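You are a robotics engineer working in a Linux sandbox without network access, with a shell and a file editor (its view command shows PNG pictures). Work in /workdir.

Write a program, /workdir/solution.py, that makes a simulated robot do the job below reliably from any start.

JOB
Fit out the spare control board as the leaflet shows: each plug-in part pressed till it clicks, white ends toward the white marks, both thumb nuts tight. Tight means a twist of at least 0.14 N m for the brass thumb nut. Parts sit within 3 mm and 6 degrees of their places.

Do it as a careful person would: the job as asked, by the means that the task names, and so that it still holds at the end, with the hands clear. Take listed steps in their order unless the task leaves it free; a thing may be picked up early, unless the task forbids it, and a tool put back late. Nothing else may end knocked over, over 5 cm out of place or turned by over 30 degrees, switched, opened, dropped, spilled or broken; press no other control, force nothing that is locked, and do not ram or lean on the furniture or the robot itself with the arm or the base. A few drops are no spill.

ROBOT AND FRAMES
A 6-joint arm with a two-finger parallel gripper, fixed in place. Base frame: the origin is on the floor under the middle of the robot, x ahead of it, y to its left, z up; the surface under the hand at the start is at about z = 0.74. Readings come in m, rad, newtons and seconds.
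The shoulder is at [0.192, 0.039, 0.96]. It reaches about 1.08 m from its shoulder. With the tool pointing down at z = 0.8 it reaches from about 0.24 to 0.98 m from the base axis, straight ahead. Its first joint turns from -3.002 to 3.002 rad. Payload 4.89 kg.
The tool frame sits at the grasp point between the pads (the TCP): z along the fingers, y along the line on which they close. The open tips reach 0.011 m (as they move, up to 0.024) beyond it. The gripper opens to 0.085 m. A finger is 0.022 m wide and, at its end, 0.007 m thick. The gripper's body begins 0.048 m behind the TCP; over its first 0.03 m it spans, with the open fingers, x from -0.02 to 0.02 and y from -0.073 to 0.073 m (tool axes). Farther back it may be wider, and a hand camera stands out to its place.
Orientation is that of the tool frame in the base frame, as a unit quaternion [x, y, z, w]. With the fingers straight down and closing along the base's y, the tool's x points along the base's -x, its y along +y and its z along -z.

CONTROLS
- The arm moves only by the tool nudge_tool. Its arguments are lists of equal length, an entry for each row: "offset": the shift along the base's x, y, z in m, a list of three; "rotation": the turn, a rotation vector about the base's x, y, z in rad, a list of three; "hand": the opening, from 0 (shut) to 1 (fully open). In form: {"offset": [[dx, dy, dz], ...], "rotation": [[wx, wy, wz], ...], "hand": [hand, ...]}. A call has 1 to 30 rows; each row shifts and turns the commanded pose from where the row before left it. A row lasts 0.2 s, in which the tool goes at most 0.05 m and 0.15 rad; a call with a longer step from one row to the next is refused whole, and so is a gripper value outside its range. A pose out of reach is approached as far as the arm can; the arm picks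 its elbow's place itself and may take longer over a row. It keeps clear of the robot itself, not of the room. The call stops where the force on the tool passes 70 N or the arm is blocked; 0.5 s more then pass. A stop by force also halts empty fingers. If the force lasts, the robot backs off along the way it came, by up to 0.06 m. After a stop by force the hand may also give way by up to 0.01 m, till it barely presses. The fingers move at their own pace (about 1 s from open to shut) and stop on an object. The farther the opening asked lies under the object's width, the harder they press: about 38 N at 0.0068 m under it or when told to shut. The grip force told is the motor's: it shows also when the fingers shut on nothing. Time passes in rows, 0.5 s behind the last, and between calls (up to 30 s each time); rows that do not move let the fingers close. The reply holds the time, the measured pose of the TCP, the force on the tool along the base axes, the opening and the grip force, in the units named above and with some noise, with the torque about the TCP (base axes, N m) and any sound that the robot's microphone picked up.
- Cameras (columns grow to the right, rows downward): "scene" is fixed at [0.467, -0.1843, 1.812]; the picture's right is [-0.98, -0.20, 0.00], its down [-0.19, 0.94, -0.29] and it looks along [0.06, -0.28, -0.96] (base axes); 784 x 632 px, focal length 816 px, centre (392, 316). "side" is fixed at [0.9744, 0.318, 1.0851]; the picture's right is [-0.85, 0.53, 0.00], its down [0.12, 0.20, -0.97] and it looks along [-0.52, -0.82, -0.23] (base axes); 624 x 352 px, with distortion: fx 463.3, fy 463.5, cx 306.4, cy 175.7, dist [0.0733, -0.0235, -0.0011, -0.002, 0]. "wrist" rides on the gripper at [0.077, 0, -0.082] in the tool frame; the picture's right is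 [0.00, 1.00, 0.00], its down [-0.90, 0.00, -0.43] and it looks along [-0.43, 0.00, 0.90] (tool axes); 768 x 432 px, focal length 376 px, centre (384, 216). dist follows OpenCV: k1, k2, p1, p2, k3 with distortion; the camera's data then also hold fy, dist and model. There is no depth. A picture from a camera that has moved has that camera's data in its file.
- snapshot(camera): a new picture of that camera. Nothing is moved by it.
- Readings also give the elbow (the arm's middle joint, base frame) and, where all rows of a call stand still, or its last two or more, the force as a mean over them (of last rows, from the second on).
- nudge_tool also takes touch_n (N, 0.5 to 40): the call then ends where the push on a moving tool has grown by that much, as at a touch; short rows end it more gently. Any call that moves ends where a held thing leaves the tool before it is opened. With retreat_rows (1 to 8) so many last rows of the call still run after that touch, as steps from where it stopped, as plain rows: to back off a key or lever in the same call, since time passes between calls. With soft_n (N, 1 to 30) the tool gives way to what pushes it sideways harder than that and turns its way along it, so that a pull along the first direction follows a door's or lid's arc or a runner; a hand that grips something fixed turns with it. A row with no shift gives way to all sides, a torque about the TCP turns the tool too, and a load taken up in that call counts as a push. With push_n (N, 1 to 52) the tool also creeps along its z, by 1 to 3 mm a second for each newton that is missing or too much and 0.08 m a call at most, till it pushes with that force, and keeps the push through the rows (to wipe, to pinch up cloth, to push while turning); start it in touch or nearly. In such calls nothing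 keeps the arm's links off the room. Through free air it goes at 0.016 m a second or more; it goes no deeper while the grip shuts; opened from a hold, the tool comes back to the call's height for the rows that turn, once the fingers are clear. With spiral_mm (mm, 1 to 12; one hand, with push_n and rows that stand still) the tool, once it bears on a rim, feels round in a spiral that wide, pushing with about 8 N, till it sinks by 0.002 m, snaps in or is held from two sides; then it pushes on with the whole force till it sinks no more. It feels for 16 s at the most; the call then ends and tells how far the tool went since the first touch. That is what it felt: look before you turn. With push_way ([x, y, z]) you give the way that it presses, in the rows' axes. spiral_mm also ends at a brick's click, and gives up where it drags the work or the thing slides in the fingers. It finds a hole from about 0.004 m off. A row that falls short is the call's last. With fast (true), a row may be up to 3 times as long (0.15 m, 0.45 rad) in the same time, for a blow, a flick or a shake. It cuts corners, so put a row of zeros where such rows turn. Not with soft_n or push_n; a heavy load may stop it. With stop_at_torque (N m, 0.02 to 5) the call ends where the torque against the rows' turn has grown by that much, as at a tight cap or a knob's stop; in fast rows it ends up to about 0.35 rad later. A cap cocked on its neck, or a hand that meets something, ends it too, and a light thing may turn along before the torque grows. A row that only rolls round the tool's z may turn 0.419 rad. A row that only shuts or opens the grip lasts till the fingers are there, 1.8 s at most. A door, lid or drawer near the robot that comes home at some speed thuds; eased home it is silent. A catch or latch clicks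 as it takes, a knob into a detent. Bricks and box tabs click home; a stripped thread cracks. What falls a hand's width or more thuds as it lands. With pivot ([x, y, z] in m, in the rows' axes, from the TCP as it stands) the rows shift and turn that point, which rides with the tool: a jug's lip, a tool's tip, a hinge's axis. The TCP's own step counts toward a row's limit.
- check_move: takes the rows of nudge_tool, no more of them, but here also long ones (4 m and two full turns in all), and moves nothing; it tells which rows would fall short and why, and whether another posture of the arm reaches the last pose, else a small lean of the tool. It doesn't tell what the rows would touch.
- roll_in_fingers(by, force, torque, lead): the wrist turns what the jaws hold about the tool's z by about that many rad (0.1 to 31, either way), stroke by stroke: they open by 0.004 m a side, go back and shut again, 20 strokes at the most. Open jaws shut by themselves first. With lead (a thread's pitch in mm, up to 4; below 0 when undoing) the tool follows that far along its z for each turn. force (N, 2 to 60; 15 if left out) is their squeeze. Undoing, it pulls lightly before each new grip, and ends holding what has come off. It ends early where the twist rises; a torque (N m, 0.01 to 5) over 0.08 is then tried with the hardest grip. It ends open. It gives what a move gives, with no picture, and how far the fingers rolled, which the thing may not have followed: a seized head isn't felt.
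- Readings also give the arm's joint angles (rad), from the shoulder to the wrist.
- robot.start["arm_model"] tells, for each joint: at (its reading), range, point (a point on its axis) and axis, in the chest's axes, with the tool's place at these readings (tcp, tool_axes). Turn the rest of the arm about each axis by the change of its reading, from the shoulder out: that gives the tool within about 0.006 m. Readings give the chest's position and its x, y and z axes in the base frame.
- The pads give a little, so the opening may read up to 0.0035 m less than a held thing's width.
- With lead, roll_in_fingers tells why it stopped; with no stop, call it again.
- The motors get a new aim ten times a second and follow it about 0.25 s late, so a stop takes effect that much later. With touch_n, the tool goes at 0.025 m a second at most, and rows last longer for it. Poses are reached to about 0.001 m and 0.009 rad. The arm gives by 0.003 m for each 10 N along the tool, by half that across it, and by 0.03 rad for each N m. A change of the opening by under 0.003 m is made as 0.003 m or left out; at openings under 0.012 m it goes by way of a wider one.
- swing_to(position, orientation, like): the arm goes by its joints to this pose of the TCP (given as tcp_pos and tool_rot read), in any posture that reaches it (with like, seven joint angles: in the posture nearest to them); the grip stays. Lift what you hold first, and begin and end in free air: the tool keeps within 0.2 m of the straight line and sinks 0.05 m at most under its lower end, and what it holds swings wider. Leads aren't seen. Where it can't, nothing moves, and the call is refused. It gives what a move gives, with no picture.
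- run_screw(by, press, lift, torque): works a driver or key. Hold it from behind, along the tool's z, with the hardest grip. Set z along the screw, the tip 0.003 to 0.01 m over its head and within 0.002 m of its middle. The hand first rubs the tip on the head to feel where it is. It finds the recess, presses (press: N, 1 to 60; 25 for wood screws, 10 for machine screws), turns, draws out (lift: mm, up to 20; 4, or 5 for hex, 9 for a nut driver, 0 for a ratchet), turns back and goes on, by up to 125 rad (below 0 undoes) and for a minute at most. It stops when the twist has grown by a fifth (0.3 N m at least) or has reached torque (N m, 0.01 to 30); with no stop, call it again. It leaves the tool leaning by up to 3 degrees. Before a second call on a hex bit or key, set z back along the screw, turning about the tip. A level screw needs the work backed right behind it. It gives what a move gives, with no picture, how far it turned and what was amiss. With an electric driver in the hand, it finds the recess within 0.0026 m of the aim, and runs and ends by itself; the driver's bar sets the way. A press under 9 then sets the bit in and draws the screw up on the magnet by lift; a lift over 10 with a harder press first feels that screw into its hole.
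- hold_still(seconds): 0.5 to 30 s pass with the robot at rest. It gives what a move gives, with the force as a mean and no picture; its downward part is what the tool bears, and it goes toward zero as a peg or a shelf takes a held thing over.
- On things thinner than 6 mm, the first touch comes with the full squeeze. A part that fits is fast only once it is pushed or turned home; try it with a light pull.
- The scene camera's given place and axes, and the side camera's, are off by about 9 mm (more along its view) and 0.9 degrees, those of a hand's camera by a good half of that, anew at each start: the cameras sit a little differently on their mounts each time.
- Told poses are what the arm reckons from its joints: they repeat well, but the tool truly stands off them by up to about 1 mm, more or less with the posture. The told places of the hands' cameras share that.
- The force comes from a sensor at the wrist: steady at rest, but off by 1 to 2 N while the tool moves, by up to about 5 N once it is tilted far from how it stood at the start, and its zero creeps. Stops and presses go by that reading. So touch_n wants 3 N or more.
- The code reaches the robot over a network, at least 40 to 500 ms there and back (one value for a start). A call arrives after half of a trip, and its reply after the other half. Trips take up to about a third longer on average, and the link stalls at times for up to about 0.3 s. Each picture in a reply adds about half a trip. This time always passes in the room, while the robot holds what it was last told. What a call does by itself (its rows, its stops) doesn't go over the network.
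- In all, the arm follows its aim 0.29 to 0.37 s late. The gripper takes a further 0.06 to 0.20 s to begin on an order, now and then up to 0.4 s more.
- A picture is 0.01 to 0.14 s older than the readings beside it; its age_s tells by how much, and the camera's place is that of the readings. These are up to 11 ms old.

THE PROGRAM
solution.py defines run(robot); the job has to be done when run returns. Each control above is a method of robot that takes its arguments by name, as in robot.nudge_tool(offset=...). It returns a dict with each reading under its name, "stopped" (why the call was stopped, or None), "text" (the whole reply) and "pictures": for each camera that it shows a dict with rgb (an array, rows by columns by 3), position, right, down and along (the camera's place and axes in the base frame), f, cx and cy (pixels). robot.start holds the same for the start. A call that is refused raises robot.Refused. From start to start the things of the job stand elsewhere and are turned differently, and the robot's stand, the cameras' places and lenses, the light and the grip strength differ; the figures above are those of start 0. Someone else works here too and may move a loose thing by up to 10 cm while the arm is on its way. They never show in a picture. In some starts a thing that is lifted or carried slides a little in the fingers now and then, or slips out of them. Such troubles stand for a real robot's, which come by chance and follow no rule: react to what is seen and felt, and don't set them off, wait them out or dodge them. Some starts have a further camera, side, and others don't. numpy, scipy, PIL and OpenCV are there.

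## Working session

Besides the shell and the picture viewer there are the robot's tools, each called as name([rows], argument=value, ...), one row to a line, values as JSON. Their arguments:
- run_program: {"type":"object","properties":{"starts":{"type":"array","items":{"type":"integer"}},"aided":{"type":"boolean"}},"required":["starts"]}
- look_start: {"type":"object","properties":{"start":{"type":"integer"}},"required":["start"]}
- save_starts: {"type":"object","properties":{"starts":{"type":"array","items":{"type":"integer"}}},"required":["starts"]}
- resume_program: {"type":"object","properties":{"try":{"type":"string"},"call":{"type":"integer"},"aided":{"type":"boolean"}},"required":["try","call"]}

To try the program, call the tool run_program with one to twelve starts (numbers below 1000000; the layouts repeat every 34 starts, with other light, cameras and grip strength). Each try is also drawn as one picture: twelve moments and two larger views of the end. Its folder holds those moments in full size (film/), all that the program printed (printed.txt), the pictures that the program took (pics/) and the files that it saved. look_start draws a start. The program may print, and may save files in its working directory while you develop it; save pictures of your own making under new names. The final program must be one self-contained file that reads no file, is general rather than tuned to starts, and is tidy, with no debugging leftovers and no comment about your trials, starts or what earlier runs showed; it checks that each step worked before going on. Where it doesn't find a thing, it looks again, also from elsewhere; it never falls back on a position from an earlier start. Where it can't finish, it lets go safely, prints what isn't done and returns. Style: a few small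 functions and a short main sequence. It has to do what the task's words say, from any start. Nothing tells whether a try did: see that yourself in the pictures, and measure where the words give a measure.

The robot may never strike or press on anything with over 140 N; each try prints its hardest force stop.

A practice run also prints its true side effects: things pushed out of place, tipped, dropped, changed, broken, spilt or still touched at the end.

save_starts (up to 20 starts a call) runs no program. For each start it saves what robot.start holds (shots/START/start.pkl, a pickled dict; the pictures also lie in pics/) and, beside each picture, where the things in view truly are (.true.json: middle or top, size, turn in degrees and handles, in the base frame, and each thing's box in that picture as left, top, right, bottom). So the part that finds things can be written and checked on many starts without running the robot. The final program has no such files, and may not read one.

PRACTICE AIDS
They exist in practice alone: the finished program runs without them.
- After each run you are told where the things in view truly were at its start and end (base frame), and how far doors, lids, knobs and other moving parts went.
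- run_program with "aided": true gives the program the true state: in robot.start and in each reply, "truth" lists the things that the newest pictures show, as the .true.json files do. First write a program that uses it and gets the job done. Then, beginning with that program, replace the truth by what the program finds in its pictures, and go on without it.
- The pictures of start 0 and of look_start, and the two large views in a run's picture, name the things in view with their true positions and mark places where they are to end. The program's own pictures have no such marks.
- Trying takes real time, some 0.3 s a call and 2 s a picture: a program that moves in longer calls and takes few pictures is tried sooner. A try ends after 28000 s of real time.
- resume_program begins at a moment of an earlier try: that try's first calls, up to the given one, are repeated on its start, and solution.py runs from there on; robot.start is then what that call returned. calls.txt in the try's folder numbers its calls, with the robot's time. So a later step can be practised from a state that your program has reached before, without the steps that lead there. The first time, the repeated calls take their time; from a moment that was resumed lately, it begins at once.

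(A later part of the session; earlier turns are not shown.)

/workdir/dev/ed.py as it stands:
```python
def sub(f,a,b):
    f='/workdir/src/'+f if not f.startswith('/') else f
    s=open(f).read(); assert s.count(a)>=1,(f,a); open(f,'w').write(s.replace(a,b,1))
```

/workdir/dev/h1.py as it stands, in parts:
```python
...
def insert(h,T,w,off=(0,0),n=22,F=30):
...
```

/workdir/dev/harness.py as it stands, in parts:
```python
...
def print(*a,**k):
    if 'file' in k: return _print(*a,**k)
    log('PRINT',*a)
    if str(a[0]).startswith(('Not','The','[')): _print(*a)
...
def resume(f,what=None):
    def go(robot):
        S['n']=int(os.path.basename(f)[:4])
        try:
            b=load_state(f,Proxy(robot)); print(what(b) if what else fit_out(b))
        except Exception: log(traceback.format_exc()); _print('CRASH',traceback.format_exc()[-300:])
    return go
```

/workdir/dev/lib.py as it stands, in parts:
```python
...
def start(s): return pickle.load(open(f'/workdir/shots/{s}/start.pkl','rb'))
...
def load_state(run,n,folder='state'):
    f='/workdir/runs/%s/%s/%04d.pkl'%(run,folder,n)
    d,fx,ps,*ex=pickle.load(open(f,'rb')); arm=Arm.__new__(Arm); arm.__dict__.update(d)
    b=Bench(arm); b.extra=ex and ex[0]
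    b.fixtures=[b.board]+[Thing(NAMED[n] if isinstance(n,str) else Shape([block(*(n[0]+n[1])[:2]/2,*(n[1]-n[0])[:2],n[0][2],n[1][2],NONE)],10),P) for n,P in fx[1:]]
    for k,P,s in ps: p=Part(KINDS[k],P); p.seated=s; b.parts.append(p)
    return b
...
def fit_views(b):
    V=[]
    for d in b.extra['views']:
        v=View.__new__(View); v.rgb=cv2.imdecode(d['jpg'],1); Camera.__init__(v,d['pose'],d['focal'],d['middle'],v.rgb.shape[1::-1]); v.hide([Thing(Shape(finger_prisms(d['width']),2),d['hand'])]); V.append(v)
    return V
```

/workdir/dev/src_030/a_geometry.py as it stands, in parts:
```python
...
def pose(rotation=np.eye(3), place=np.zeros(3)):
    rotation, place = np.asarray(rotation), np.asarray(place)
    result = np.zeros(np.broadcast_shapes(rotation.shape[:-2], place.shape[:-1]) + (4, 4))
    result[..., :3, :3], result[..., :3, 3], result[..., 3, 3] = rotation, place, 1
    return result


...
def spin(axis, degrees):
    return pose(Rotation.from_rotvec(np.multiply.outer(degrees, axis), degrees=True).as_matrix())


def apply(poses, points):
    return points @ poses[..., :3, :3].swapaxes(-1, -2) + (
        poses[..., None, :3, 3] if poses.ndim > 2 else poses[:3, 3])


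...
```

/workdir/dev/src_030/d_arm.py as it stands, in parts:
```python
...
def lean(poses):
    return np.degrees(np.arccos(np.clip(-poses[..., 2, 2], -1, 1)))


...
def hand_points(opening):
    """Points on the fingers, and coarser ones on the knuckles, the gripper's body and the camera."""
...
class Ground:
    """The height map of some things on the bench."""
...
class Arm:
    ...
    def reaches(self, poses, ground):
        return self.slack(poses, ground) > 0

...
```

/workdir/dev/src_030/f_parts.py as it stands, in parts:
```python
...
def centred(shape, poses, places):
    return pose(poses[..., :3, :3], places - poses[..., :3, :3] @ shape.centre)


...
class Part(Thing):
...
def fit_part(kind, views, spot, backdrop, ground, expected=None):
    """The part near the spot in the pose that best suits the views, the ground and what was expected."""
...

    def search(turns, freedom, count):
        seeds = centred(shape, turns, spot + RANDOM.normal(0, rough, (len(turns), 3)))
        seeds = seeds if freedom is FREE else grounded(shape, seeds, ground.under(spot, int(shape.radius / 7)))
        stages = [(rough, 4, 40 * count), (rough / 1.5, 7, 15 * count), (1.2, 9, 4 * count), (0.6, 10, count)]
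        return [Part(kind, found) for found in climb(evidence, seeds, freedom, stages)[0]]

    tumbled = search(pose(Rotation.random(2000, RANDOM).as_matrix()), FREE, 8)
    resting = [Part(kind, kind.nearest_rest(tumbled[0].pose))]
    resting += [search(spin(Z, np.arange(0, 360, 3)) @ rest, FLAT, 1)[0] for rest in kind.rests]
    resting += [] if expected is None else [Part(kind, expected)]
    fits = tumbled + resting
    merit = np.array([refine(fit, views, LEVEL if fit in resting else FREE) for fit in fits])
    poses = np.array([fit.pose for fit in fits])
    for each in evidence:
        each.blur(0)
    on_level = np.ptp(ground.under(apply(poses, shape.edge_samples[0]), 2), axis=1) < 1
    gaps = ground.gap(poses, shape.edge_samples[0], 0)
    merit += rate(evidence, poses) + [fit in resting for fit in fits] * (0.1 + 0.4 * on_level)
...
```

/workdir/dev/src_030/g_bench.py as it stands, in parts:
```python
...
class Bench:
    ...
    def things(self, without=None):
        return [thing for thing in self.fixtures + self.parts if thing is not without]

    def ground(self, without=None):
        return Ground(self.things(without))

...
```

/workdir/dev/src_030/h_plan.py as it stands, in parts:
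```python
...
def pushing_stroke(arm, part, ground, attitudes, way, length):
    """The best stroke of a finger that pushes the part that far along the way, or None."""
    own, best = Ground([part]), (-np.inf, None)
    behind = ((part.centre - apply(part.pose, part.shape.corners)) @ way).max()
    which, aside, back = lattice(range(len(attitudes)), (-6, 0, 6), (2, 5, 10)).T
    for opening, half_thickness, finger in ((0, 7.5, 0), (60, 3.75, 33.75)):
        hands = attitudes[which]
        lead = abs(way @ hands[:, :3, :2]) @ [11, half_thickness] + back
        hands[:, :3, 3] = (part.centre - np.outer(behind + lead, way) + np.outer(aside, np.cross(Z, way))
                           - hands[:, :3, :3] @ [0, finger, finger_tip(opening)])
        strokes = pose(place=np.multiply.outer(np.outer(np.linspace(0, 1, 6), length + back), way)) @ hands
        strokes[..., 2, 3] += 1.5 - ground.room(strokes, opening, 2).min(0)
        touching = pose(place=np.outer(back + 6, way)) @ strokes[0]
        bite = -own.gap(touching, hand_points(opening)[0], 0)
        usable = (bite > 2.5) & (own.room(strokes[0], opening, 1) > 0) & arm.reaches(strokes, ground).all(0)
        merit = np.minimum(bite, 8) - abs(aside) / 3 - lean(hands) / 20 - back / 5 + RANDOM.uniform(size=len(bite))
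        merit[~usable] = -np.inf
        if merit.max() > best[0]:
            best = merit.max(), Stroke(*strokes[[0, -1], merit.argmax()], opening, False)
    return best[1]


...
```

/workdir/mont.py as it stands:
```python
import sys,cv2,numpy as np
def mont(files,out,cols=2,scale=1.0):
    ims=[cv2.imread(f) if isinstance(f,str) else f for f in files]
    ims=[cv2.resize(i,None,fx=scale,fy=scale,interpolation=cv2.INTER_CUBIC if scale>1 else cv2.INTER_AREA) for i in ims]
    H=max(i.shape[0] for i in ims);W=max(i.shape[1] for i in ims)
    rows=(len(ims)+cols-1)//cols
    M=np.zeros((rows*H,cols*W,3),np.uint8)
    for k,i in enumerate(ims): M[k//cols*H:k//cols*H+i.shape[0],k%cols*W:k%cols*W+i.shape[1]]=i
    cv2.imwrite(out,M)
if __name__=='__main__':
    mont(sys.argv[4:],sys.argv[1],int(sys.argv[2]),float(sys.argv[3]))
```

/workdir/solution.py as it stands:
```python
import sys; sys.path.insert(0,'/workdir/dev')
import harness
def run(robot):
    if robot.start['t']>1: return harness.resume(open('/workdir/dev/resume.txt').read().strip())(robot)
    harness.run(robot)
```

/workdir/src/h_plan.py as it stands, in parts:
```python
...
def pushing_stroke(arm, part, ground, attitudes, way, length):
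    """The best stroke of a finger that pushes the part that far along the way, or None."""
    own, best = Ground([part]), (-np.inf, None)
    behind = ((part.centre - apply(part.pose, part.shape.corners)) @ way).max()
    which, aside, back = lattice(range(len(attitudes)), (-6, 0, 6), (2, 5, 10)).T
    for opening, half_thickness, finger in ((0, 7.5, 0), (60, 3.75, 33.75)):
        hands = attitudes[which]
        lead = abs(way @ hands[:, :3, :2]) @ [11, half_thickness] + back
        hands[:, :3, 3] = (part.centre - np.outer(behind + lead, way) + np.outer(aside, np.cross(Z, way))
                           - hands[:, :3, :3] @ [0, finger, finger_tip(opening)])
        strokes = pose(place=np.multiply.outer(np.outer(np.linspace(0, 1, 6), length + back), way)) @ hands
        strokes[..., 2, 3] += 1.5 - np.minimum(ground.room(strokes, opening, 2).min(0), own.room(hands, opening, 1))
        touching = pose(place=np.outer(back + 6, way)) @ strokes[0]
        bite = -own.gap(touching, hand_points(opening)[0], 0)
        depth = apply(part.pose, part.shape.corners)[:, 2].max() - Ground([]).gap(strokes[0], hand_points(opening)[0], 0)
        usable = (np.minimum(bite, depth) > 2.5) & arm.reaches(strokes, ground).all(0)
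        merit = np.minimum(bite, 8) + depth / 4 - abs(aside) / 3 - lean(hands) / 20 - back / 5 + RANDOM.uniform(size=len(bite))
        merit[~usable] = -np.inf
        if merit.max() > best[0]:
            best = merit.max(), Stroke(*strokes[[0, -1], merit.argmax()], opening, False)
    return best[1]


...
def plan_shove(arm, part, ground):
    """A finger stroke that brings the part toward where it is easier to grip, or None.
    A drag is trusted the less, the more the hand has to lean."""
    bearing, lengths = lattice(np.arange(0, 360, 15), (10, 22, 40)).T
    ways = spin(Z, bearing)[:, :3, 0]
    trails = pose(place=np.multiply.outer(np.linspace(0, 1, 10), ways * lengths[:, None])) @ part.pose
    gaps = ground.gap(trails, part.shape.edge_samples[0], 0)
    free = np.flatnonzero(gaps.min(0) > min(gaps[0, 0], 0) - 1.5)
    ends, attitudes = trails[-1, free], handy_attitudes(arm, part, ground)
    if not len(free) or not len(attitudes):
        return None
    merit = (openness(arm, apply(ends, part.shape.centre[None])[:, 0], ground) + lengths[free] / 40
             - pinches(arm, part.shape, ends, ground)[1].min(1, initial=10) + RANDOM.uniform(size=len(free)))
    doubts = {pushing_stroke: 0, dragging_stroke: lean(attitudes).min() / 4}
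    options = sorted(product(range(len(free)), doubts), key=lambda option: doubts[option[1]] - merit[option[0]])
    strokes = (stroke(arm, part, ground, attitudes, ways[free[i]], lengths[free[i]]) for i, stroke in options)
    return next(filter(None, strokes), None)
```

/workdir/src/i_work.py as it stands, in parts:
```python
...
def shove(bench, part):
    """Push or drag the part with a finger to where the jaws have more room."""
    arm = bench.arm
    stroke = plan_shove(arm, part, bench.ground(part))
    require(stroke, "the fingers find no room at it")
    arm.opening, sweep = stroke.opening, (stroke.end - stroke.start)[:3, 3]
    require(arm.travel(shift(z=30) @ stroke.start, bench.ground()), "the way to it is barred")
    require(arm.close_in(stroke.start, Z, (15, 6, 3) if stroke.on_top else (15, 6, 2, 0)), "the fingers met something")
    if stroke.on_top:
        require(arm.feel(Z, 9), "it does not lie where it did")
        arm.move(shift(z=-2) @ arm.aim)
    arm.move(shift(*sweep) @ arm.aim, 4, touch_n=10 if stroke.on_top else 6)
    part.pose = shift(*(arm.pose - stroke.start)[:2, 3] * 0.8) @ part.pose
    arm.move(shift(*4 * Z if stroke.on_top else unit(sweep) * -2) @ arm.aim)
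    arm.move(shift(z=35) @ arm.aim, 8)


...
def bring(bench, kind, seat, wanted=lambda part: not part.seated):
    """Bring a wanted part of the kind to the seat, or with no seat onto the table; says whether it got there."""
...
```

```bash
cd /workdir; cat > /tmp/e.py <<'E'
exec(open('/workdir/dev/ed.py').read())
sub('h_plan.py','''        depth = apply(part.pose, part.shape.corners)[:, 2].max() - Ground([]).gap(strokes[0], hand_points(opening)[0], 0)
        usable = (np.minimum(bite, depth) > 2.5) & arm.reaches(strokes, ground).all(0)
        merit = np.minimum(bite, 8) + depth / 4 - abs(aside) / 3 - lean(hands) / 20 - back / 5 + RANDOM.uniform(size=len(bite))
        merit[~usable] = -np.inf
''','''        merit = np.minimum(bite, 8) - abs(aside) / 3 - lean(hands) / 20 - back / 5 + RANDOM.uniform(size=len(bite))
        merit[(bite < 2.5) | ~arm.reaches(strokes, ground).all(0)] = -np.inf
''')
sub('h_plan.py','''    """The best stroke of a finger that pushes the part that far along the way, or None."""''','''    """The best stroke of a finger that pushes or hooks the part that far along the way, or None."""''')
E
python3 /tmp/e.py; cat src/c_vision.py; grep -h "fit hood" runs/02[5-9]*/log.txt | sed 's/  */ /g' | awk '{print}' | cut -c1-130 | sort -t't' -k5 | head -80
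```

```text
# ---------------------------------------------------------------- pictures

HUES = {RED: (2, 9), ORANGE: (21, 9), BRASS: (40, 6), YELLOW: (50, 6), GREEN: (130, 35),
        TEAL: (180, 18), BLUE: (220, 18), PURPLE: (280, 35)}
WARM = (ORANGE, BRASS, YELLOW)


class Camera:
    def __init__(self, place, focal, middle, size):
        self.pose, self.focal, self.middle, self.size = place, focal, np.array(middle), np.array(size)

    def project(self, points):
        local = apply(inv(self.pose), points)
        return local[..., :2] / np.maximum(local[..., 2:], 1) * self.focal + self.middle

    def depth(self, points):
        return (points - self.pose[:3, 3]) @ self.pose[:3, 2]

    def rays(self, pixels):
        flat = (pixels - self.middle) / self.focal
        return flat @ self.pose[:3, :2].T + self.pose[:3, 2]

    def on_level(self, pixels, height):
        rays = self.rays(pixels)
        return self.pose[:3, 3] + rays * (height - self.pose[2, 3]) / np.minimum(rays[..., 2:], -1e-3)

    def window(self, points, margin=0):
        pixels = self.project(points)
        low = np.clip(pixels.min(0) - margin, 0, self.size).astype(int)
        return low, np.clip(pixels.max(0) + margin + 2, 0, self.size).astype(int)

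    def render(self, things):
        """The depth and the colour that the things' models give each pixel."""
        depths = np.full(self.size[::-1], np.inf, np.float32)
        colours = np.zeros(self.size[::-1], np.uint8)
        for thing in things:
            local = Camera(inv(thing.pose) @ self.pose, self.focal, self.middle, self.size)
            for prism in thing.shape.prisms:
                (left, top), (right, bottom) = local.window(prism.corners)
                pixels = np.moveaxis(np.mgrid[top:bottom, left:right][::-1], 0, -1)
                depth = prism.cast(local.pose[:3, 3], local.rays(pixels))
                nearer = depth < depths[top:bottom, left:right]
                depths[top:bottom, left:right][nearer] = depth[nearer]
                colours[top:bottom, left:right][nearer] = prism.colour
        return depths, colours


class View(Camera):
    """A picture. The mount corrects the camera's told place; the cover hides what lies behind it."""

    def __init__(self, picture, base, mount=np.eye(4), cover=()):
        axes = Rotation.from_matrix(np.transpose([picture[k] for k in ("right", "down", "along")]))
        self.told = base @ pose(axes.as_matrix(), np.multiply(picture["position"], 1000))
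        self.rgb = picture["rgb"]
        super().__init__(self.told @ mount, picture["f"], [picture["cx"] - 0.5, picture["cy"] - 0.5],
                         self.rgb.shape[1::-1])
        self.hide(cover)

    def hide(self, cover):
        self.cover = list(cover)
        self.cover_depth = cv2.erode(self.render(cover)[0], np.ones((7, 7)))

    @cached_property
    def linear(self):
        return cv2.GaussianBlur((np.float32(self.rgb) / 255) ** 2.2, (0, 0), 0.6)

    @cached_property
    def tones(self):
        """Hue, vividness, brightness and coloured glare, judged against the grey of the table."""
        image = cv2.GaussianBlur(np.float32(self.rgb), (0, 0), 0.6)
        _, saturation, value = cv2.split(cv2.cvtColor(image, cv2.COLOR_RGB2HSV))
        grey = (saturation < 0.3) & (value > 50) & (value < 245) & np.isinf(self.cover_depth)
        cast = np.median(image[grey][::7] / value[grey][::7, None], 0) if grey.any() else np.ones(3)
        image = np.minimum(image / np.float32(cast / cast.max()), 255)
        hue, saturation, value = cv2.split(cv2.cvtColor(image, cv2.COLOR_RGB2HSV))
        vivid = ramp(saturation, 0.2, 0.4) * ramp(saturation * value, 8, 20)
        glare = ramp(value, 245, 253) * ramp(saturation, 0.05, 0.15)
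        level = np.where(grey, value, np.median(value[grey]) if grey.any() else value)
        level = cv2.resize(cv2.medianBlur(np.uint8(level[::4, ::4]), 31), tuple(self.size))
        return np.float16([hue, vivid, value / np.maximum(level, 10), glare])

    def likeness(self, colour, crop=np.s_[:, :]):
        """From -1 to 1, how well each pixel goes with the colour."""
        hue, vivid, light, glare = (np.float32(tone[crop]) for tone in self.tones)
        if colour in HUES:
            middle, spread = HUES[colour]
            off = abs((hue - middle + 180) % 360 - 180)
            bleached = 0.75 * glare * (hue > middle) * (hue < 66) * (colour in WARM)
            return 1.7 * np.maximum(vivid * ramp(off, 1.6 * spread, 0.7 * spread), bleached) - 0.7
        if colour == HOLE:
            return 1.6 * ramp(light, 0.7, 0.35) - 0.6
        plain = {BLACK: 1.6 * ramp(light, 0.85, 0.4) - 0.6,
                 WHITE: ramp(light, 1.0, 1.3) - 0.2 - 0.6 * ramp(light, 0.7, 0.4),
                 GREY: ramp(light, 1.1, 0.8) - 0.5}.get(colour, 0)
        return plain * (1 - vivid) - 0.7 * vivid

    @cached_property
    def outlines(self):
        """Thin edges as two maps: their strength times the cosine and sine of twice their angle."""
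        image = np.log(cv2.GaussianBlur(np.float32(self.rgb), (0, 0), 0.8) + 25)
        dx, dy = (cv2.Sobel(image, -1, *order, scale=1 / 8) for order in ((1, 0), (0, 1)))
        double = np.stack([dot(dx, dx) - dot(dy, dy), 2 * dot(dx, dy)])
        size = np.hypot(*double) + 1e-9
        angle = np.arctan2(double[1], double[0]) / 2
        rows, columns = np.indices(size.shape, np.float32)
        crest = np.all([size >= cv2.remap(size, columns + s * np.cos(angle), rows + s * np.sin(angle),
                                          cv2.INTER_LINEAR) for s in (-1, 1)], 0)
        return np.float16(double / size * crest * ramp(np.sqrt(size), 0.015, 0.09))

    def edge_offsets(self, pixels, normals, reach):
        """How far along each normal the nearest clear edge lies, and how clear it is."""
        steps = np.arange(-reach - 1.5, reach + 1.6, 0.5)
        lines = pixels[:, None] + steps[:, None] * normals[:, None]
        beside = normals[:, None, ::-1] * [1, -1]
        profile = sum(cv2.remap(self.linear, np.float32(lines + k * beside), None, cv2.INTER_CUBIC)
                      for k in (-1, 0, 1)) / 3
        slope = norm(profile[:, 2:] - profile[:, :-2], axis=-1)
        slope *= 116 / np.maximum(profile.mean((1, 2)), 0.005)[:, None] ** 0.55
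        before, here, after, steps = slope[:, :-2], slope[:, 1:-1], slope[:, 2:], steps[2:-2]
        peak = (here >= before) & (here >= after)
        best = (here * peak * np.exp(-0.5 * (steps / (0.6 * reach)) ** 2)).argmax(1)
        a, b, c = (values[np.arange(len(best)), best] for values in (before, here, after))
        offsets = steps[best] + 0.25 * np.clip((a - c) / (a - 2 * b + c - 1e-6), -1, 1)
        return offsets, ramp(b, 2, 14) * peak.any(1)


# ---------------------------------------------------------------- fitting models to pictures

FREE, LEVEL, FLAT = (1, 1, 1, 1, 1, 1), (1, 1, 1, 0, 0, 1), (1, 1, 0, 0, 0, 1)
SHIFTS, ACROSS, UP_DOWN = (1, 1, 1, 0, 0, 0), (1, 1, 0, 0, 0, 0), (0, 1, 0, 0, 0, 0)


class Evidence:
    """Rates poses of one shape against the part of one view around some points."""

    def __init__(self, shape, view, around, backdrop=()):
        self.shape, self.view = shape, view
        self.scale = view.focal / max(np.median(view.depth(around)), 50)
        self.low, high = view.window(around, 1.3 * shape.radius * self.scale)
        self.low = np.minimum(self.low, view.size - 3)
        high = np.maximum(high, self.low + 3)
        crop = np.s_[self.low[1]:high[1], self.low[0]:high[0]]
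        self.camera = Camera(view.pose, view.focal, view.middle - self.low, high - self.low)
        depth, known = self.camera.render(backdrop)
        self.depth = np.minimum(depth + 3, view.cover_depth[crop])
        self.depth[[0, -1]] = self.depth[:, [0, -1]] = 0
        self.colours = np.unique(shape.colours)
        layers = [np.minimum(view.likeness(colour, crop),
                             1 - cv2.dilate(np.uint8(known == colour), np.ones((5, 5))) * (colour > METAL))
                  for colour in self.colours]
        self.sharp = np.float16([*view.outlines[:, crop[0], crop[1]], *layers])
        self.layer = np.searchsorted(self.colours, np.arange(len(COLOURS))) + 2
        self.blur(0)

    def blur(self, size):
        sigma = max(size * self.scale, 0.8)
        maps = np.array([cv2.GaussianBlur(layer, (0, 0), sigma) for layer in np.float32(self.sharp)])
        maps[:2] *= 2.5 * np.sqrt(0.8 * sigma)
        self.maps = np.float16(maps)

    def rate(self, poses):
        """The colour and the edge rating of each pose."""
        shape, count = self.shape, self.shape.samples
        local = inv(self.view.pose) @ poses
        eyes = -dot(local[:, :3, :3].swapaxes(1, 2), local[:, None, :3, 3]) - shape.centre
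        used, which = np.unique((eyes @ DIRECTIONS.T).argmax(1), return_inverse=True)
        places, tangents, colours, area, length = (
            np.array(column)[which] for column in zip(*map(shape.aspect, used)))
        local = np.float32(local[:, :3])
        points = local[..., :3] @ places + local[..., 3:]
        flat = points[:, :2] / np.maximum(points[:, 2:], 1)
        u, v = (np.clip(flat[:, i] * np.float32(self.camera.focal) + np.float32(self.camera.middle[i] + 0.5),
                        0, self.camera.size[i] - 1).astype(np.int32) for i in (0, 1))
        cell = v * np.int32(self.camera.size[0]) + u
        shown = points[:, 2] < self.depth.take(cell)
        faces = np.float32(self.maps.take(self.layer[colours] * self.depth.size + cell[:, :count]))
        tangents = local[..., :3] @ tangents
        du, dv = (tangents[:, :2] - flat[..., count:] * tangents[:, 2:]).swapaxes(0, 1)
        edges = (self.maps[0].take(cell[:, count:]) * (dv * dv - du * du)
                 - self.maps[1].take(cell[:, count:]) * 2 * du * dv) / (du * du + dv * dv + 1e-6)
        return np.array([(faces * shown[:, :count]).mean(1) * area / shape.radius ** 2,
                         (edges * shown[:, count:]).mean(1) * length / shape.radius / 5])


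def rate(evidence, poses):
    return np.mean([each.rate(poses).sum(0) for each in evidence], 0)


def distinct(shape, poses, scores, apart, count):
    """Indices of the best poses whose corners lie apart from those of any better one."""
    axes = np.array([Z]) if shape is NUT else np.eye(3)
    corners = apply(poses, shape.centre + np.r_[axes, -axes] * shape.radius * 0.7)
    left, kept = np.argsort(-scores), []
    while len(left) and len(kept) < count:
        kept.append(left[0])
        left = left[norm(corners[left] - corners[left[0]], axis=-1).max(1) > apart]
    return np.array(kept)


def climb(evidence, poses, freedom, stages, axes=np.eye(3)):
    """Improve many poses at once by random steps, from blurred evidence to sharp, keeping the best."""
    shape = evidence[0].shape
    for size, rounds, count in stages:
        for each in evidence:
            each.blur(size)
        scores = rate(evidence, poses)
        tries = max(1, 300 // len(poses))
        for _ in range(rounds):
            spread = size * np.repeat([0.8, 1.2 / shape.radius], 3) * RANDOM.uniform(0.3, 1.5)
            trials = np.tile(poses, (tries, 1, 1))
            twist = (RANDOM.normal(size=(len(trials), 6)) * spread * freedom) @ np.kron(np.eye(2), axes.T)
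            trials = twisted(trials, twist, apply(trials, shape.centre[None])[:, 0])
            rated = np.r_[scores, rate(evidence, trials)]
            best = rated.reshape(tries + 1, -1).argmax(0) * len(poses) + np.arange(len(poses))
            poses, scores = np.r_[poses, trials][best], rated[best]
        kept = distinct(shape, poses, scores, 1.5 * size, count)
        poses, scores = poses[kept], scores[kept]
    return poses, scores


def edge_terms(thing, view, reach, pivot):
    """For each visible edge sample: how a twist about the pivot moves it, its offset and its weight."""
    points, tangents, _ = thing.shape.edges_seen(apply(inv(thing.pose), view.pose[:3, 3]))
    points, tangents = apply(thing.pose, points), tangents @ thing.pose[:3, :3].T
    pixels, depth = view.project(points), view.depth(points)
    u, v = np.clip(pixels, 0, view.size - 1).astype(int).T
    shown = ((pixels > 5) & (pixels < view.size - 6)).all(1) & (depth > 20)
    shown &= view.cover_depth[v, u] > depth
    if not shown.any():
        return np.zeros((0, 6)), np.zeros(0), np.zeros(0)
    points, tangents, pixels = points[shown], tangents[shown], pixels[shown]
    normals = unit(view.project(points + 0.1 * tangents) - pixels)[:, ::-1] * [1, -1]
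    slopes = np.stack([dot(view.project(points + 0.01 * axis) - pixels, normals) for axis in (X, Y, Z)], 1) * 100
    return np.c_[slopes, np.cross(points - pivot, slopes)], *view.edge_offsets(pixels, normals, reach)


def robust_step(slopes, offsets, weights, reach, stiffness, pull=0):
    step = np.zeros(slopes.shape[1])
    for _ in range(5):
        trust = weights / (1 + ((offsets - slopes @ step) / (0.25 * reach)) ** 2)
        step = np.linalg.solve(slopes.T @ (slopes * trust[:, None]) + stiffness,
                               slopes.T @ (trust * offsets) + pull)
    return step


def refine(thing, views, freedom=FREE, reaches=(3, 2, 2), axes=np.eye(3)):
    """Pull the thing's edges onto those in the views, along the free axes only."""
    basis = np.kron(np.eye(2), axes) * np.repeat([1, 1 / thing.shape.radius], 3) * freedom
    for reach in reaches:
        pivot = thing.centre
        slopes, offsets, weights = map(np.concatenate, zip(*(edge_terms(thing, v, reach, pivot) for v in views)))
        step = robust_step(slopes @ basis, offsets, weights, reach, 2 * np.eye(6))
        thing.pose = twisted(thing.pose, basis @ step, pivot)
    return float(np.sum(weights * (abs(offsets) < 1)) / max(len(weights), 20))


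def track(thing, view, freedom, backdrop=()):
    """Follow a thing across the view; says how far it has gone, or infinity if it does not show."""
    axes, before = view.pose[:3, :3], thing.centre
    evidence = [Evidence(thing.shape, view, before + 5 * DIRECTIONS, backdrop)]
    moved = climb(evidence, thing.pose[None], freedom, [(1.2, 3, 1), (0.6, 4, 1)], axes)[0][0]
    guesses = [Thing(thing.shape, thing.pose), Thing(thing.shape, moved)]
    support = np.array([refine(guess, [view], freedom, axes=axes) for guess in guesses])
    if support.max() < 0.33:
        return np.inf
    thing.pose = guesses[np.argmax(support + [0.06, 0])].pose
    return norm(thing.centre - before)
[759] fit hood at [ 0.6 41.6 49.5] tilt 0 merit 2.55 off 14 TRUE vented d[-0.8 1.6 -0.4] tilt 0
[741] fit hood at [ 0.9 42.2 49.4] tilt 0 merit 2.63 off 30 TRUE vented d[-0.4 -0. -0.7] tilt 0
[672] fit hood at [ 0. 42.5 49. ] tilt 0 merit 2.66 off 30 TRUE vented d[ 1.4 -0.8 -0.6] tilt 0
[869] fit hood at [ 0. 42.2 49.2] tilt 0 merit 2.71 off 30 TRUE vented d[-0.3 -0.4 -0.3] tilt 0
[759] fit hood at [-0.1 41.8 49.5] tilt 0 merit 2.71 off 31 TRUE vented d[-0.2 0.8 -0.4] tilt 0
[871] fit hood at [ 0.5 42.3 49.4] tilt 0 merit 2.73 off 16 TRUE vented d[-1.1 -0.9 -0.4] tilt 0
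[650] fit hood at [ 0.8 41.6 49.3] tilt 0 merit 2.74 off 30 TRUE vented d[-1.3 -0.2 -0.4] tilt 0
[683] fit hood at [ 0.8 42. 49.5] tilt 0 merit 2.75 off 32 TRUE vented d[-0.5 0. -0.5] tilt 0
[694] fit hood at [ 0.7 42.1 49.5] tilt 0 merit 2.78 off 31 TRUE vented d[-1.9 -0.1 -0.9] tilt 0
[664] fit hood at [-0.3 41.7 49.6] tilt 0 merit 2.80 off 31 TRUE vented d[-0.6 0.7 -1. ] tilt 0
[55] fit hood at [272.5 34.1 28.5] tilt 0 merit 2.83 off 31 TRUE vented d[ 1.3 -0.4 -0.8] tilt 0
[60] fit hood at [ 240.2 -114.6 27.8] tilt 0 merit 2.87 off 13 TRUE vented d[ -3. -11.2 -0.2] tilt 0
[55] fit hood at [308.6 -11.7 28. ] tilt 0 merit 2.92 off 33 TRUE vented d[-0.7 -0.3 -0.6] tilt 0
[820] fit hood at [ 0.7 42.1 49.3] tilt 0 merit 2.93 off 19 TRUE vented d[ 0.5 -0.6 -0.9] tilt 0
[653] fit hood at [ 0.5 41.3 49.3] tilt 0 merit 2.94 off 16 TRUE vented d[ 0.1 0.5 -0.5] tilt 0
[967] fit hood at [ 0.5 42. 49.6] tilt 0 merit 3.00 off 31 TRUE vented d[-0.9 0.9 -0.3] tilt 0
[777] fit hood at [ 0.1 42.1 49.5] tilt 0 merit 3.03 off 31 TRUE vented d[-0.2 0.3 -0.8] tilt 0
[630] fit hood at [-0.9 42.5 49.4] tilt 0 merit 3.05 off 31 TRUE vented d[-0.4 -0.1 -0.3] tilt 0
[683] fit hood at [-0. 41.7 49.4] tilt 0 merit 3.06 off 30 TRUE vented d[ 0.4 0.9 -0.3] tilt 0
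[597] fit hood at [ 0. 42.3 49.5] tilt 0 merit 3.06 off 32 TRUE vented d[-0.4 -0.2 -0.7] tilt 0
[60] fit hood at [308.9 14. 28.8] tilt 0 merit 3.07 off 34 TRUE vented d[-0.9 1.1 -0.7] tilt 0
[54] fit hood at [288.9 -23.3 26.8] tilt 0 merit 3.08 off 23 TRUE vented d[ 0. 1.7 -0.6] tilt 0
[659] fit hood at [-0.2 41.3 49.4] tilt 0 merit 3.08 off 31 TRUE vented d[-0.2 0. -0.6] tilt 0
[55] fit hood at [278.9 -6.6 26.4] tilt 0 merit 3.10 off 34 TRUE vented d[-0.9 0.1 -0.4] tilt 0
[54] fit hood at [276.1 -48.9 28. ] tilt 0 merit 3.11 off 10 TRUE vented d[-0.1 0.3 -0.4] tilt 0
[60] fit hood at [296.3 -12. 28. ] tilt 0 merit 3.12 off 24 TRUE vented d[ 0.4 0.5 -0.5] tilt 0
[724] fit hood at [-0.1 42. 49.4] tilt 0 merit 3.13 off 19 TRUE vented d[-0.2 -0.3 -0.4] tilt 0
[54] fit hood at [312.8 -8.9 27.7] tilt 0 merit 3.15 off 12 TRUE vented d[-0.6 0. -0.6] tilt 0
[55] fit hood at [306.8 -68.8 27.3] tilt 0 merit 3.16 off 23 TRUE vented d[-0.8 -0.4 -0.5] tilt 0
[55] fit hood at [307.9 -37.8 27.8] tilt 0 merit 3.21 off 15 TRUE vented d[-0.3 -0.4 -0.7] tilt 0
[708] fit hood at [-1. 42.3 49.8] tilt 0 merit 3.21 off 31 TRUE vented d[ 0.8 0.1 -0.7] tilt 0
[54] fit hood at [314.4 -20.5 27.6] tilt 0 merit 3.22 off 11 TRUE vented d[ 0.2 -0.6 -0.4] tilt 0
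[60] fit hood at [275. 9.4 28.2] tilt 0 merit 3.23 off 32 TRUE vented d[ 1.5 -0.1 -0.4] tilt 0
[60] fit hood at [270. -11. 27.5] tilt 0 merit 3.29 off 29 TRUE vented d[-0.2 0.2 -0.4] tilt 0
[55] fit hood at [298.3 -3.3 27.3] tilt 0 merit 3.31 off 29 TRUE vented d[-1.6 0.1 -0.6] tilt 0
[54] fit hood at [288.5 26. 28.3] tilt 0 merit 3.34 off 17 TRUE vented d[-0.9 0.6 -0.9] tilt 0
[54] fit hood at [308.6 13.5 28.3] tilt 0 merit 3.37 off 16 TRUE vented d[-0.6 1.4 -0.4] tilt 0
[54] fit hood at [289.9 -18.3 28.1] tilt 0 merit 3.41 off 18 TRUE vented d[ 0. 0.6 -0.5] tilt 0
[54] fit hood at [ 236.9 -125.7 28. ] tilt 0 merit 3.41 off 31 TRUE vented d[ 0.5 0.2 -0.4] tilt 0
[60] fit hood at [272.6 -3.5 27.8] tilt 0 merit 3.49 off 17 TRUE vented d[-0.2 -1.2 -0.6] tilt 0
[54] fit hood at [270.4 -0.4 27.5] tilt 0 merit 3.50 off 16 TRUE vented d[-0.4 -0.5 -0.6] tilt 0
[54] fit hood at [293.9 -27.4 27.5] tilt 0 merit 3.50 off 26 TRUE vented d[ 0.7 0.3 -0.5] tilt 0
[660] fit hood at [ -72. -200.3 6.5] tilt 0 merit 3.85 off 21 TRUE vented d[0.1 0.8 0. ] tilt 0
[630] fit hood at [ 2.7 -200.5 6.5] tilt 0 merit 3.98 off 15 TRUE vented d[-0.1 1.3 -0.5] tilt 0
```

```bash
cd /workdir; cat > dev/hoodfit.py <<'E'
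exec(open('/workdir/dev/lib.py').read())
import re,os
bad=n=0; t=time.time()
for lg in sorted(glob.glob('/workdir/runs/02[6-9]*/log.txt')):
    run=lg.split('/')[-2]
    for l in open(lg):
        m=re.match(r'\[(\d+)\]\s+fit hood .*TRUE vented d\[(.*)\]',l)
        if not m or int(m[1])>100 or not os.path.exists('/workdir/runs/%s/fits/%04d.pkl'%(run,int(m[1]))): continue
        b=load_state(run,int(m[1]),'fits'); V=fit_views(b); e=b.extra
        true=apply(e['pose'],HOOD.centre)+np.array(m[2].split(),float); out=[]
        for i in range(6 if 'start22' in run else 2):
            p=fit_part(HOODS,V,e['spot'],b.things(),b.ground(),e['expected']); d=norm(p.centre-true); n+=1; bad+=d>3.5
            out.append('%.1f/%.2f'%(d,p.merit))
        print(run,*out,flush=True)
print(bad,n,time.time()-t)
E
timeout 560 python3 dev/hoodfit.py
```

```text
026_start12 1.8/3.09 1.8/3.08
026_start17 1.0/3.16 1.0/3.16
026_start18 23.6/2.61 1.0/2.92
026_start20 0.9/3.49 0.9/3.49
026_start21 1.7/3.32 1.7/3.32
026_start23 0.7/3.22 0.7/3.22
026_start30 0.9/3.13 0.9/3.13
026_start33 11.4/2.86 1.6/2.83
027_start0 1.0/3.08 1.0/3.08
027_start13 0.9/3.49 0.9/3.49
027_start15 0.5/3.11 0.5/3.11
027_start22 0.7/3.40 0.7/3.40 0.7/3.35 0.7/3.40 0.7/3.40 0.7/3.40
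027_start25 1.6/3.37 1.6/3.37
027_start26 0.9/3.20 0.9/3.20
027_start46 0.8/3.40 0.8/3.40
027_start9 1.4/3.35 1.4/3.35
029_start22 0.6/3.31 0.6/3.31 0.6/3.24 0.6/3.31 0.6/3.31 0.6/3.31
029_start25 1.6/3.07 1.6/3.05
029_start28 1.4/3.49 1.4/3.48
029_start29 0.8/3.12 0.8/3.12
029_start31 0.5/3.32 0.5/3.32
029_start32 1.6/3.23 1.6/3.22
2 52 94.92148327827454
```

```bash
cd /workdir; cat > /tmp/e.py <<'E'
exec(open('/workdir/dev/ed.py').read())
sub('f_parts.py','''    def search(turns, freedom, count):
        seeds = centred(shape, turns, spot + RANDOM.normal(0, rough, (len(turns), 3)))
''','''    def search(turns, freedom, count):
        scatter = RANDOM.normal(0, np.maximum(np.ptp(shape.corners, axis=0) / 9, 3), (len(turns), 3))
        seeds = centred(shape, turns, spot) @ pose(place=scatter)
''')
sub('f_parts.py','''    resting += [search(spin(Z, np.arange(0, 360, 3)) @ rest, FLAT, 1)[0] for rest in kind.rests]
''','''    yaws, count = np.arange(0, 360, 45 / shape.radius), round(rough / 3)
    resting += [fit for rest in kind.rests for fit in search(spin(Z, yaws) @ rest, FLAT, count)]
''')
E
python3 /tmp/e.py; sed -i 's/range(6 if .start22. in run else 2)/range(5 if run in ("029_start22","026_start18","026_start33") else 3)/' dev/hoodfit.py; timeout 570 python3 dev/hoodfit.py
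```

```text
026_start12 1.8/3.07 1.8/3.08 1.8/3.09
026_start17 1.0/3.16 1.0/3.16 1.0/3.16
026_start18 1.0/2.92 1.0/2.91 1.0/2.91 1.0/2.92 1.0/2.91
026_start20 0.9/3.49 0.9/3.49 0.9/3.49
026_start21 1.7/3.32 1.7/3.32 1.7/3.32
026_start23 0.7/3.23 0.7/3.23 0.7/3.23
026_start30 0.9/3.13 0.9/3.13 0.9/3.13
026_start33 1.6/2.83 1.6/2.83 1.6/2.82 1.6/2.83 1.6/2.83
027_start0 1.0/3.08 1.0/3.08 1.0/3.08
027_start13 0.9/3.49 0.9/3.49 0.9/3.49
027_start15 0.5/3.11 0.5/3.11 0.5/3.11
027_start22 0.7/3.40 0.7/3.41 0.7/3.40
027_start25 1.6/3.37 1.6/3.38 1.6/3.38
027_start26 0.9/3.20 0.9/3.20 0.9/3.20
027_start46 0.8/3.41 0.8/3.40 0.8/3.40
027_start9 1.4/3.35 1.4/3.35 1.4/3.35
029_start22 0.6/3.31 0.6/3.31 0.6/3.31 0.6/3.31 0.6/3.31
029_start25 1.6/3.08 1.6/3.08 1.6/3.08
029_start28 1.4/3.50 1.4/3.49 1.4/3.49
029_start29 0.8/3.15 0.8/3.15 0.8/3.15
029_start31 0.5/3.32 0.5/3.32 0.5/3.29
029_start32 1.6/3.23 1.6/3.23 1.6/3.23
0 72 147.40256357192993
```

```bash
cd /workdir; cat > dev/stub.py <<'E'
import sys; sys.path.insert(0,'/workdir/dev')
import harness
def run(robot):
    if robot.start['t']>1:
        f,*k=open('/workdir/dev/resume.txt').read().split()
        def one(b):
            kind=harness.KINDS[int(k[0])]
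            return [harness.bring(b,kind,kind.seats[sum(p.seated and p.kind is kind for p in b.parts)])]
        return harness.resume(f,one if k else None)(robot)
    harness.run(robot)
E
cp dev/stub.py solution.py; echo "/workdir/runs/029_start25/state/0388.pkl 0" > dev/resume.txt
```

```text
(no output)
```

resume_program(try="029_start25", call=388, aided=true)

```text
start 25: the program ran to its end; ended at 1059 s after 65 calls; force stops 0; side effects: none; picture: runs/031_start25/film.png
truly, at the start (base frame, m): vented hood middle [0.594, 0.426, 0.767], turned 44.0 degrees; stepper driver middle [0.379, 0.793, 0.748], turned -146.0 degrees; stepper driver middle [0.298, 0.516, 0.748], turned 108.0 degrees; stepper driver middle [0.294, 0.968, 0.748], turned 173.0 degrees; stepper driver middle [0.307, 0.882, 0.748], turned 179.0 degrees; processor module middle [0.07, 0.504, 0.748], turned 132.0 degrees; orange relay middle [0.414, 0.732, 0.748], turned 99.0 degrees; orange relay middle [0.174, 0.582, 0.748], turned -23.0 degrees; red fuse middle [0.344, 0.365, 0.742], turned 2.0 degrees; blue fuse middle [0.56, 0.57, 0.742], turned -33.0 degrees; yellow fuse middle [0.5, 0.714, 0.742], turned 17.0 degrees; brass thumb nut middle [0.249, 0.607, 0.747], turned -119.0 degrees; brass thumb nut middle [0.281, 0.58, 0.747], turned -155.0 degrees
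truly, at the end (base frame, m): vented hood middle [0.594, 0.426, 0.767], turned 44.0 degrees; stepper driver middle [0.382, 0.677, 0.768], turned -45.0 degrees; stepper driver middle [0.355, 0.704, 0.768], turned -45.0 degrees; stepper driver middle [0.436, 0.624, 0.768], turned -45.0 degrees; stepper driver middle [0.409, 0.65, 0.768], turned -45.0 degrees; processor module middle [0.107, 0.591, 0.748], turned 131.0 degrees; orange relay middle [0.414, 0.732, 0.748], turned 99.0 degrees; orange relay middle [0.174, 0.582, 0.748], turned -23.0 degrees; red fuse middle [0.344, 0.365, 0.742], turned 2.0 degrees; blue fuse middle [0.56, 0.57, 0.742], turned -33.0 degrees; yellow fuse middle [0.5, 0.714, 0.742], turned 17.0 degrees; brass thumb nut middle [0.249, 0.607, 0.747], turned -119.0 degrees; brass thumb nut middle [0.281, 0.58, 0.747], turned -155.0 degrees; control board leaflet middle [0.556, 0.824, 0.873], turned -45.0 degrees; fuse and hood holder middle [0.574, 0.446, 0.756], turned -46.0 degrees; module holder middle [0.192, 0.8, 0.747], turned -45.0 degrees
truly, parts that move: light switch rocker turns from -7 (shut) to 7 (open) degrees: 7 at the start, 7 to 7 on the way, 7 at the end
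[True]
```

```bash
cd /workdir; cut -c1-190 runs/031_start25/log.txt | head -40; echo "/workdir/runs/027_start25/state/0445.pkl 0" > dev/resume.txt
```

```text
[388] PLAN stepper driver [-287.1  185.9    8.4] NONE
[388] PINCH ('-29', 'axis', array([ 1. , -0.4,  9.9]), 'goal', array([-270. , -232.2]))
[390]   track 0.4 shift [ 0.4  0.1 -0.2] TRUE steppe d[-0.6  0.6 -0.1] tilt 96
[394]   close_in True miss [-0.2 -0.8 -0.9] 0.3 deg
[395]   grip w 26.0 F [ 0.  -0.7 -0.5]
[398]   track 0.8 shift [-0.3  0.4  0.7] TRUE steppe d[-0.8  0.1  0.2] tilt 88
[400]   close_in True miss [ 0.8 -0.2  0.3] 0.1 deg
[401]     nudge_tool stopped in row 11: touch F [-0.2 -0.2  0.2] w 26.0
[411]   fit stepper driver at [-280.2 -241.1    8.4] tilt 96 merit 4.21 off 4 TRUE steppe d[-0.9  1.3 -1.9] tilt 96
[411] PLAN stepper driver [-280. -241.    8.] tilt 96 pick -36 w23+12 -> +59 +12 rest0 [-280. -240.] tip [-1.5  0.  11.9]
[413]   track 1.3 shift [-0.5 -0.4 -1.1] TRUE steppe d[-0.4  1.7 -0.8] tilt 96
[416]   close_in True miss [-0.6 -0.7  0.6] 0.3 deg
[417]     nudge_tool stopped in row 8: touch F [-1.5  0.6 -0.1] w 34.4
[419]   grip w 22.8 F [-1.1  0.5 -0.5]
[422]   track 0.0 shift [ 0.  0. -0.] TRUE steppe d[-1.5  0.  -0.7] tilt 1
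[424]   close_in True miss [-0.8 -0.1 -0.3] 0.3 deg
[425]     nudge_tool stopped in row 9: touch F [ 0.1 -0.3  1.1] w 22.8
[435]   fit stepper driver at [-280.5 -241.1   12.8] tilt 0 merit 3.87 off 8 TRUE steppe d[-1.3  0.6 -1.3] tilt 0
[435] PLAN stepper driver [-281. -241.   13.] tilt 0 pick +0 w23+12 -> +0 +12 SEAT [57. 42.] tip [0.  0.  7.9]
[437]   track 0.6 shift [-0.1 -0.6 -0.3] TRUE steppe d[-1.2  1.1 -1.1] tilt 0
[441]   close_in True miss [-0.2 -0.4  0.1] 0.3 deg
[442]   grip w 22.8 F [-1.   0.1  0.2]
[445]   track 0.2 shift [-0.1 -0.  -0.1] TRUE steppe d[ 0.1  0.4 -0.8] tilt 1
[445]   seat shift [0.1 0.2 0. ]
[448]   close_in True miss [-1.2  0.5  0.9] 0.3 deg
[449]     nudge_tool the tool went since the first touch: [-0.0004, 0.0004, -0.0054]|heard: snap|stopped in row 10: it sank and bears again, or is held from two sides F [-0.5  0.6  0.3] w 22
[449]    press_home at [-1.9  0.7  1.8]
[453]   track 0.2 shift [ 0.2 -0.   0.1] TRUE steppe d[-0.9  1.7  0.6] tilt 1
[453] PRINT [True]
```

resume_program(try="027_start25", call=445, aided=true)

```text
start 25: the program ran to its end; ended at 1533 s after 236 calls; force stops 0; side effects: none; picture: runs/032_start25/film.png
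truly, at the start (base frame, m): vented hood middle [0.594, 0.426, 0.767], turned 44.0 degrees; stepper driver middle [0.379, 0.793, 0.748], turned -146.0 degrees; stepper driver middle [0.298, 0.516, 0.748], turned 108.0 degrees; stepper driver middle [0.294, 0.968, 0.748], turned 173.0 degrees; stepper driver middle [0.307, 0.882, 0.748], turned 179.0 degrees; processor module middle [0.07, 0.504, 0.748], turned 132.0 degrees; orange relay middle [0.414, 0.732, 0.748], turned 99.0 degrees; orange relay middle [0.174, 0.582, 0.748], turned -23.0 degrees; red fuse middle [0.344, 0.365, 0.742], turned 2.0 degrees; blue fuse middle [0.56, 0.57, 0.742], turned -33.0 degrees; yellow fuse middle [0.5, 0.714, 0.742], turned 17.0 degrees; brass thumb nut middle [0.249, 0.607, 0.747], turned -119.0 degrees; brass thumb nut middle [0.281, 0.58, 0.747], turned -155.0 degrees
truly, at the end (base frame, m): vented hood middle [0.594, 0.426, 0.767], turned 44.0 degrees; stepper driver middle [0.382, 0.678, 0.768], turned -45.0 degrees; stepper driver middle [0.355, 0.704, 0.768], turned -45.0 degrees; stepper driver middle [0.436, 0.624, 0.768], turned -45.0 degrees; stepper driver middle [0.409, 0.651, 0.768], turned -45.0 degrees; processor module middle [0.07, 0.504, 0.748], turned 132.0 degrees; orange relay middle [0.414, 0.732, 0.748], turned 99.0 degrees; orange relay middle [0.174, 0.582, 0.748], turned -23.0 degrees; red fuse middle [0.344, 0.365, 0.742], turned 2.0 degrees; blue fuse middle [0.56, 0.57, 0.742], turned -33.0 degrees; yellow fuse middle [0.5, 0.714, 0.742], turned 17.0 degrees; brass thumb nut middle [0.249, 0.607, 0.747], turned -119.0 degrees; brass thumb nut middle [0.281, 0.58, 0.747], turned -155.0 degrees; control board leaflet middle [0.556, 0.824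, 0.873], turned -45.0 degrees; fuse and hood holder middle [0.574, 0.446, 0.756], turned -46.0 degrees; module holder middle [0.192, 0.8, 0.747], turned -45.0 degrees
truly, parts that move: light switch rocker turns from -7 (shut) to 7 (open) degrees: 7 at the start, 7 to 7 on the way, 7 at the end
[True]
```

```bash
cd /workdir; grep -E "PLAN|PINCH|SHOVE|PRINT|fit |stopped|grip w" runs/032_start25/log.txt | cut -c1-190 | head -90
```

```text
[445] PLAN stepper driver [-238.5  229.6    8.4] NONE
[445] PINCH None
[445] SHOVE stepper driver [-238.5  229.6    8.4] ('+48', array([-20. , -34.6]), 0, True)
[450]     nudge_tool stopped in row 10: touch F [-1.1  0.4  0.8] w 0.0
[460]   fit stepper driver at [-243.5  224.3   15.1] tilt 180 merit 0.28 off 26 TRUE steppe d[ 5.1  2.7 -6.8] tilt 96
[473]   fit stepper driver at [-236.9  226.3    8.4] tilt 95 merit 3.48 off 6 TRUE steppe d[-1.4  0.7 -0. ] tilt 96
[473] PLAN stepper driver [-236.9  226.3    8.4] NONE
[473] PINCH None
[473] SHOVE stepper driver [-236.9  226.3    8.4] ('-44', array([-20. , -34.6]), 0, True)
[479]     nudge_tool stopped in row 10: touch F [-1.   0.2  1. ] w 0.0
[490]   fit stepper driver at [-243.2  222.7   12.8] tilt 179 merit 0.41 off 27 TRUE steppe d[ 5.5  3.6 -4.4] tilt 96
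[500]   fit stepper driver at [-126.3  344.6   10.2] tilt 118 merit 0.49 off 9 TRUE steppe d[-111.4 -118.3   -1.8] tilt 96
[513]   fit stepper driver at [ 17.4 -33.9  23.6] tilt 179 merit -0.11 off 18 TRUE brass  d[-39.7 -63.1 -17. ] tilt 0
[519]   fit stepper driver at [-51.7  87.2  -6. ] tilt 146 merit -0.83 off 14 TRUE orange d[16.1 17.3 14.4] tilt 90
[527]   fit stepper driver at [-220.4  127.1   11.4] tilt 92 merit -0.34 off 15 TRUE steppe d[-17.2  99.3  -3. ] tilt 96
[564]   fit stepper driver at [299.9 130.2  28.8] tilt 179 merit 0.18 off 8 TRUE vented d[   8.1 -115.3   -0.9] tilt 0
[574]   fit stepper driver at [304.6  48.1  47.6] tilt 0 merit -0.46 off 40 TRUE vented d[  3.4 -33.2 -19.7] tilt 0
[583]   fit stepper driver at [-237.   225.2    8.4] tilt 96 merit 3.42 off 5 TRUE steppe d[-0.7  1.1 -0. ] tilt 96
[583] PLAN stepper driver [-237.   225.2    8.4] NONE
[583] PINCH None
[583] SHOVE stepper driver [-237.   225.2    8.4] ('-43', array([  0., -50.]), 0, False)
[599]   fit stepper driver at [-234.7  202.7    8.4] tilt 96 merit 3.92 off 5 TRUE steppe d[-0.9  0.2 -0.1] tilt 96
[599] PLAN stepper driver [-234.7  202.7    8.4] NONE
[599] PINCH None
[599] SHOVE stepper driver [-234.7  202.7    8.4] ('-46', array([-12.9, -48.3]), 0, False)
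[615]   fit stepper driver at [-246.4  154.2    8.4] tilt 96 merit 4.06 off 3 TRUE steppe d[-0.5  0.7 -0.3] tilt 96
[615] PLAN stepper driver [-246.4  154.2    8.4] NONE
[615] PINCH ('-40', 'axis', array([0.2, 9.8, 2.2]), 'goal', array([-235.2, -228.2]))
[623]   grip w 22.8 F [-1.2  0.5 -1. ]
[629]     nudge_tool stopped in row 11: touch F [-1.1  0.3 -0.3] w 22.8
[639]   fit stepper driver at [-239.6 -237.7    8.4] tilt 96 merit 4.07 off 3 TRUE steppe d[-0.7  0.9 -1.8] tilt 96
[639] PLAN stepper driver [-240. -238.    8.] tilt 96 pick -36 w23+12 -> +59 +12 rest0 [-240. -240.] tip [-1.5  0.  11.9]
[645]     nudge_tool stopped in row 8: touch F [-0.9  0.6  0. ] w 34.8
[647]   grip w 22.8 F [-1.1  0.5 -0.7]
[653]     nudge_tool stopped in row 9: touch F [-0.5 -0.5  0.7] w 22.8
[663]   fit stepper driver at [-239.7 -241.2   12.8] tilt 0 merit 3.70 off 7 TRUE steppe d[-1.3  0.8 -1.3] tilt 0
[663] PLAN stepper driver [-240. -241.   13.] tilt 0 pick +0 w23+12 -> +0 +12 SEAT [57. 42.] tip [0.  0.  7.9]
[670]   grip w 22.8 F [-1.2  0.2 -0.2]
[677]     nudge_tool the tool went since the first touch: [-0.0006, 0.0006, -0.0054]|heard: snap|stopped in row 10: it sank and bears again, or is held from two sides F [-1.1 -0.2  2.8] w 22
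[681] PRINT [True]
```

```bash
cd /workdir; cat > /tmp/e.py <<'E'
exec(open('/workdir/dev/ed.py').read())
sub('h_plan.py','lean(attitudes).min() / 4}','lean(attitudes).min() / 2}')
sub('i_work.py','[:2, 3] * 0.8) @ part.pose','[:2, 3] * 0.55) @ part.pose')
E
python3 /tmp/e.py; echo "/workdir/runs/029_start28/state/0582.pkl 5" > dev/resume.txt
```

```text
(no output)
```

resume_program(try="029_start28", call=582, aided=true)

```text
start 28: the program ran to its end; ended at 1306 s after 46 calls; force stops 0; side effects: none; picture: runs/033_start28/film.png
truly, at the start (base frame, m): vented hood middle [0.602, 0.068, 0.767], turned -17.0 degrees; stepper driver middle [0.55, 0.748, 0.748], turned -146.0 degrees; stepper driver middle [0.398, 0.36, 0.748], turned -122.0 degrees; stepper driver middle [0.7, 0.723, 0.748], turned 109.0 degrees; stepper driver middle [0.453, 0.436, 0.748], turned 10.0 degrees; processor module middle [0.363, 0.535, 0.748], turned 101.0 degrees; orange relay middle [0.641, 0.734, 0.748], turned 173.0 degrees; orange relay middle [0.426, 0.692, 0.748], turned -99.0 degrees; red fuse middle [0.504, 0.281, 0.742], turned 157.0 degrees; blue fuse middle [0.446, 0.155, 0.742], turned -178.0 degrees; yellow fuse middle [0.49, 0.481, 0.742], turned 90.0 degrees; brass thumb nut middle [0.459, 0.227, 0.747], turned 155.0 degrees; brass thumb nut middle [0.719, 0.287, 0.747], turned 109.0 degrees; fuse and hood holder middle [0.611, 0.095, 0.756], turned -107.0 degrees
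truly, at the end (base frame, m): vented hood middle [0.602, 0.068, 0.767], turned -17.0 degrees; stepper driver middle [0.649, 0.283, 0.768], turned -90.0 degrees; stepper driver middle [0.649, 0.397, 0.768], turned -90.0 degrees; stepper driver middle [0.649, 0.321, 0.768], turned -90.0 degrees; stepper driver middle [0.649, 0.359, 0.768], turned -90.0 degrees; processor module middle [0.573, 0.42, 0.764], turned -90.0 degrees; orange relay middle [0.573, 0.322, 0.769], turned 90.0 degrees; orange relay middle [0.573, 0.362, 0.769], turned 90.0 degrees; red fuse middle [0.573, 0.284, 0.764], turned 90.0 degrees; blue fuse middle [0.573, 0.257, 0.764], turned -90.0 degrees; yellow fuse middle [0.574, 0.23, 0.764], turned -90.0 degrees; brass thumb nut middle [0.459, 0.227, 0.747], turned 155.0 degrees; brass thumb nut middle [0.719, 0.287, 0.747], turned 109.0 degrees; fuse and hood holder middle [0.611, 0.095, 0.756], turned -107.0 degrees; control board leaflet middle [0.859, 0.352, 0.873], turned -90.0 degrees; module holder middle [0.602, 0.58, 0.747], turned -90.0 degrees
truly, parts that move: light switch rocker turns from -7 (shut) to 7 (open) degrees: 7 at the start, 7 to 7 on the way, 7 at the end
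[True]
```

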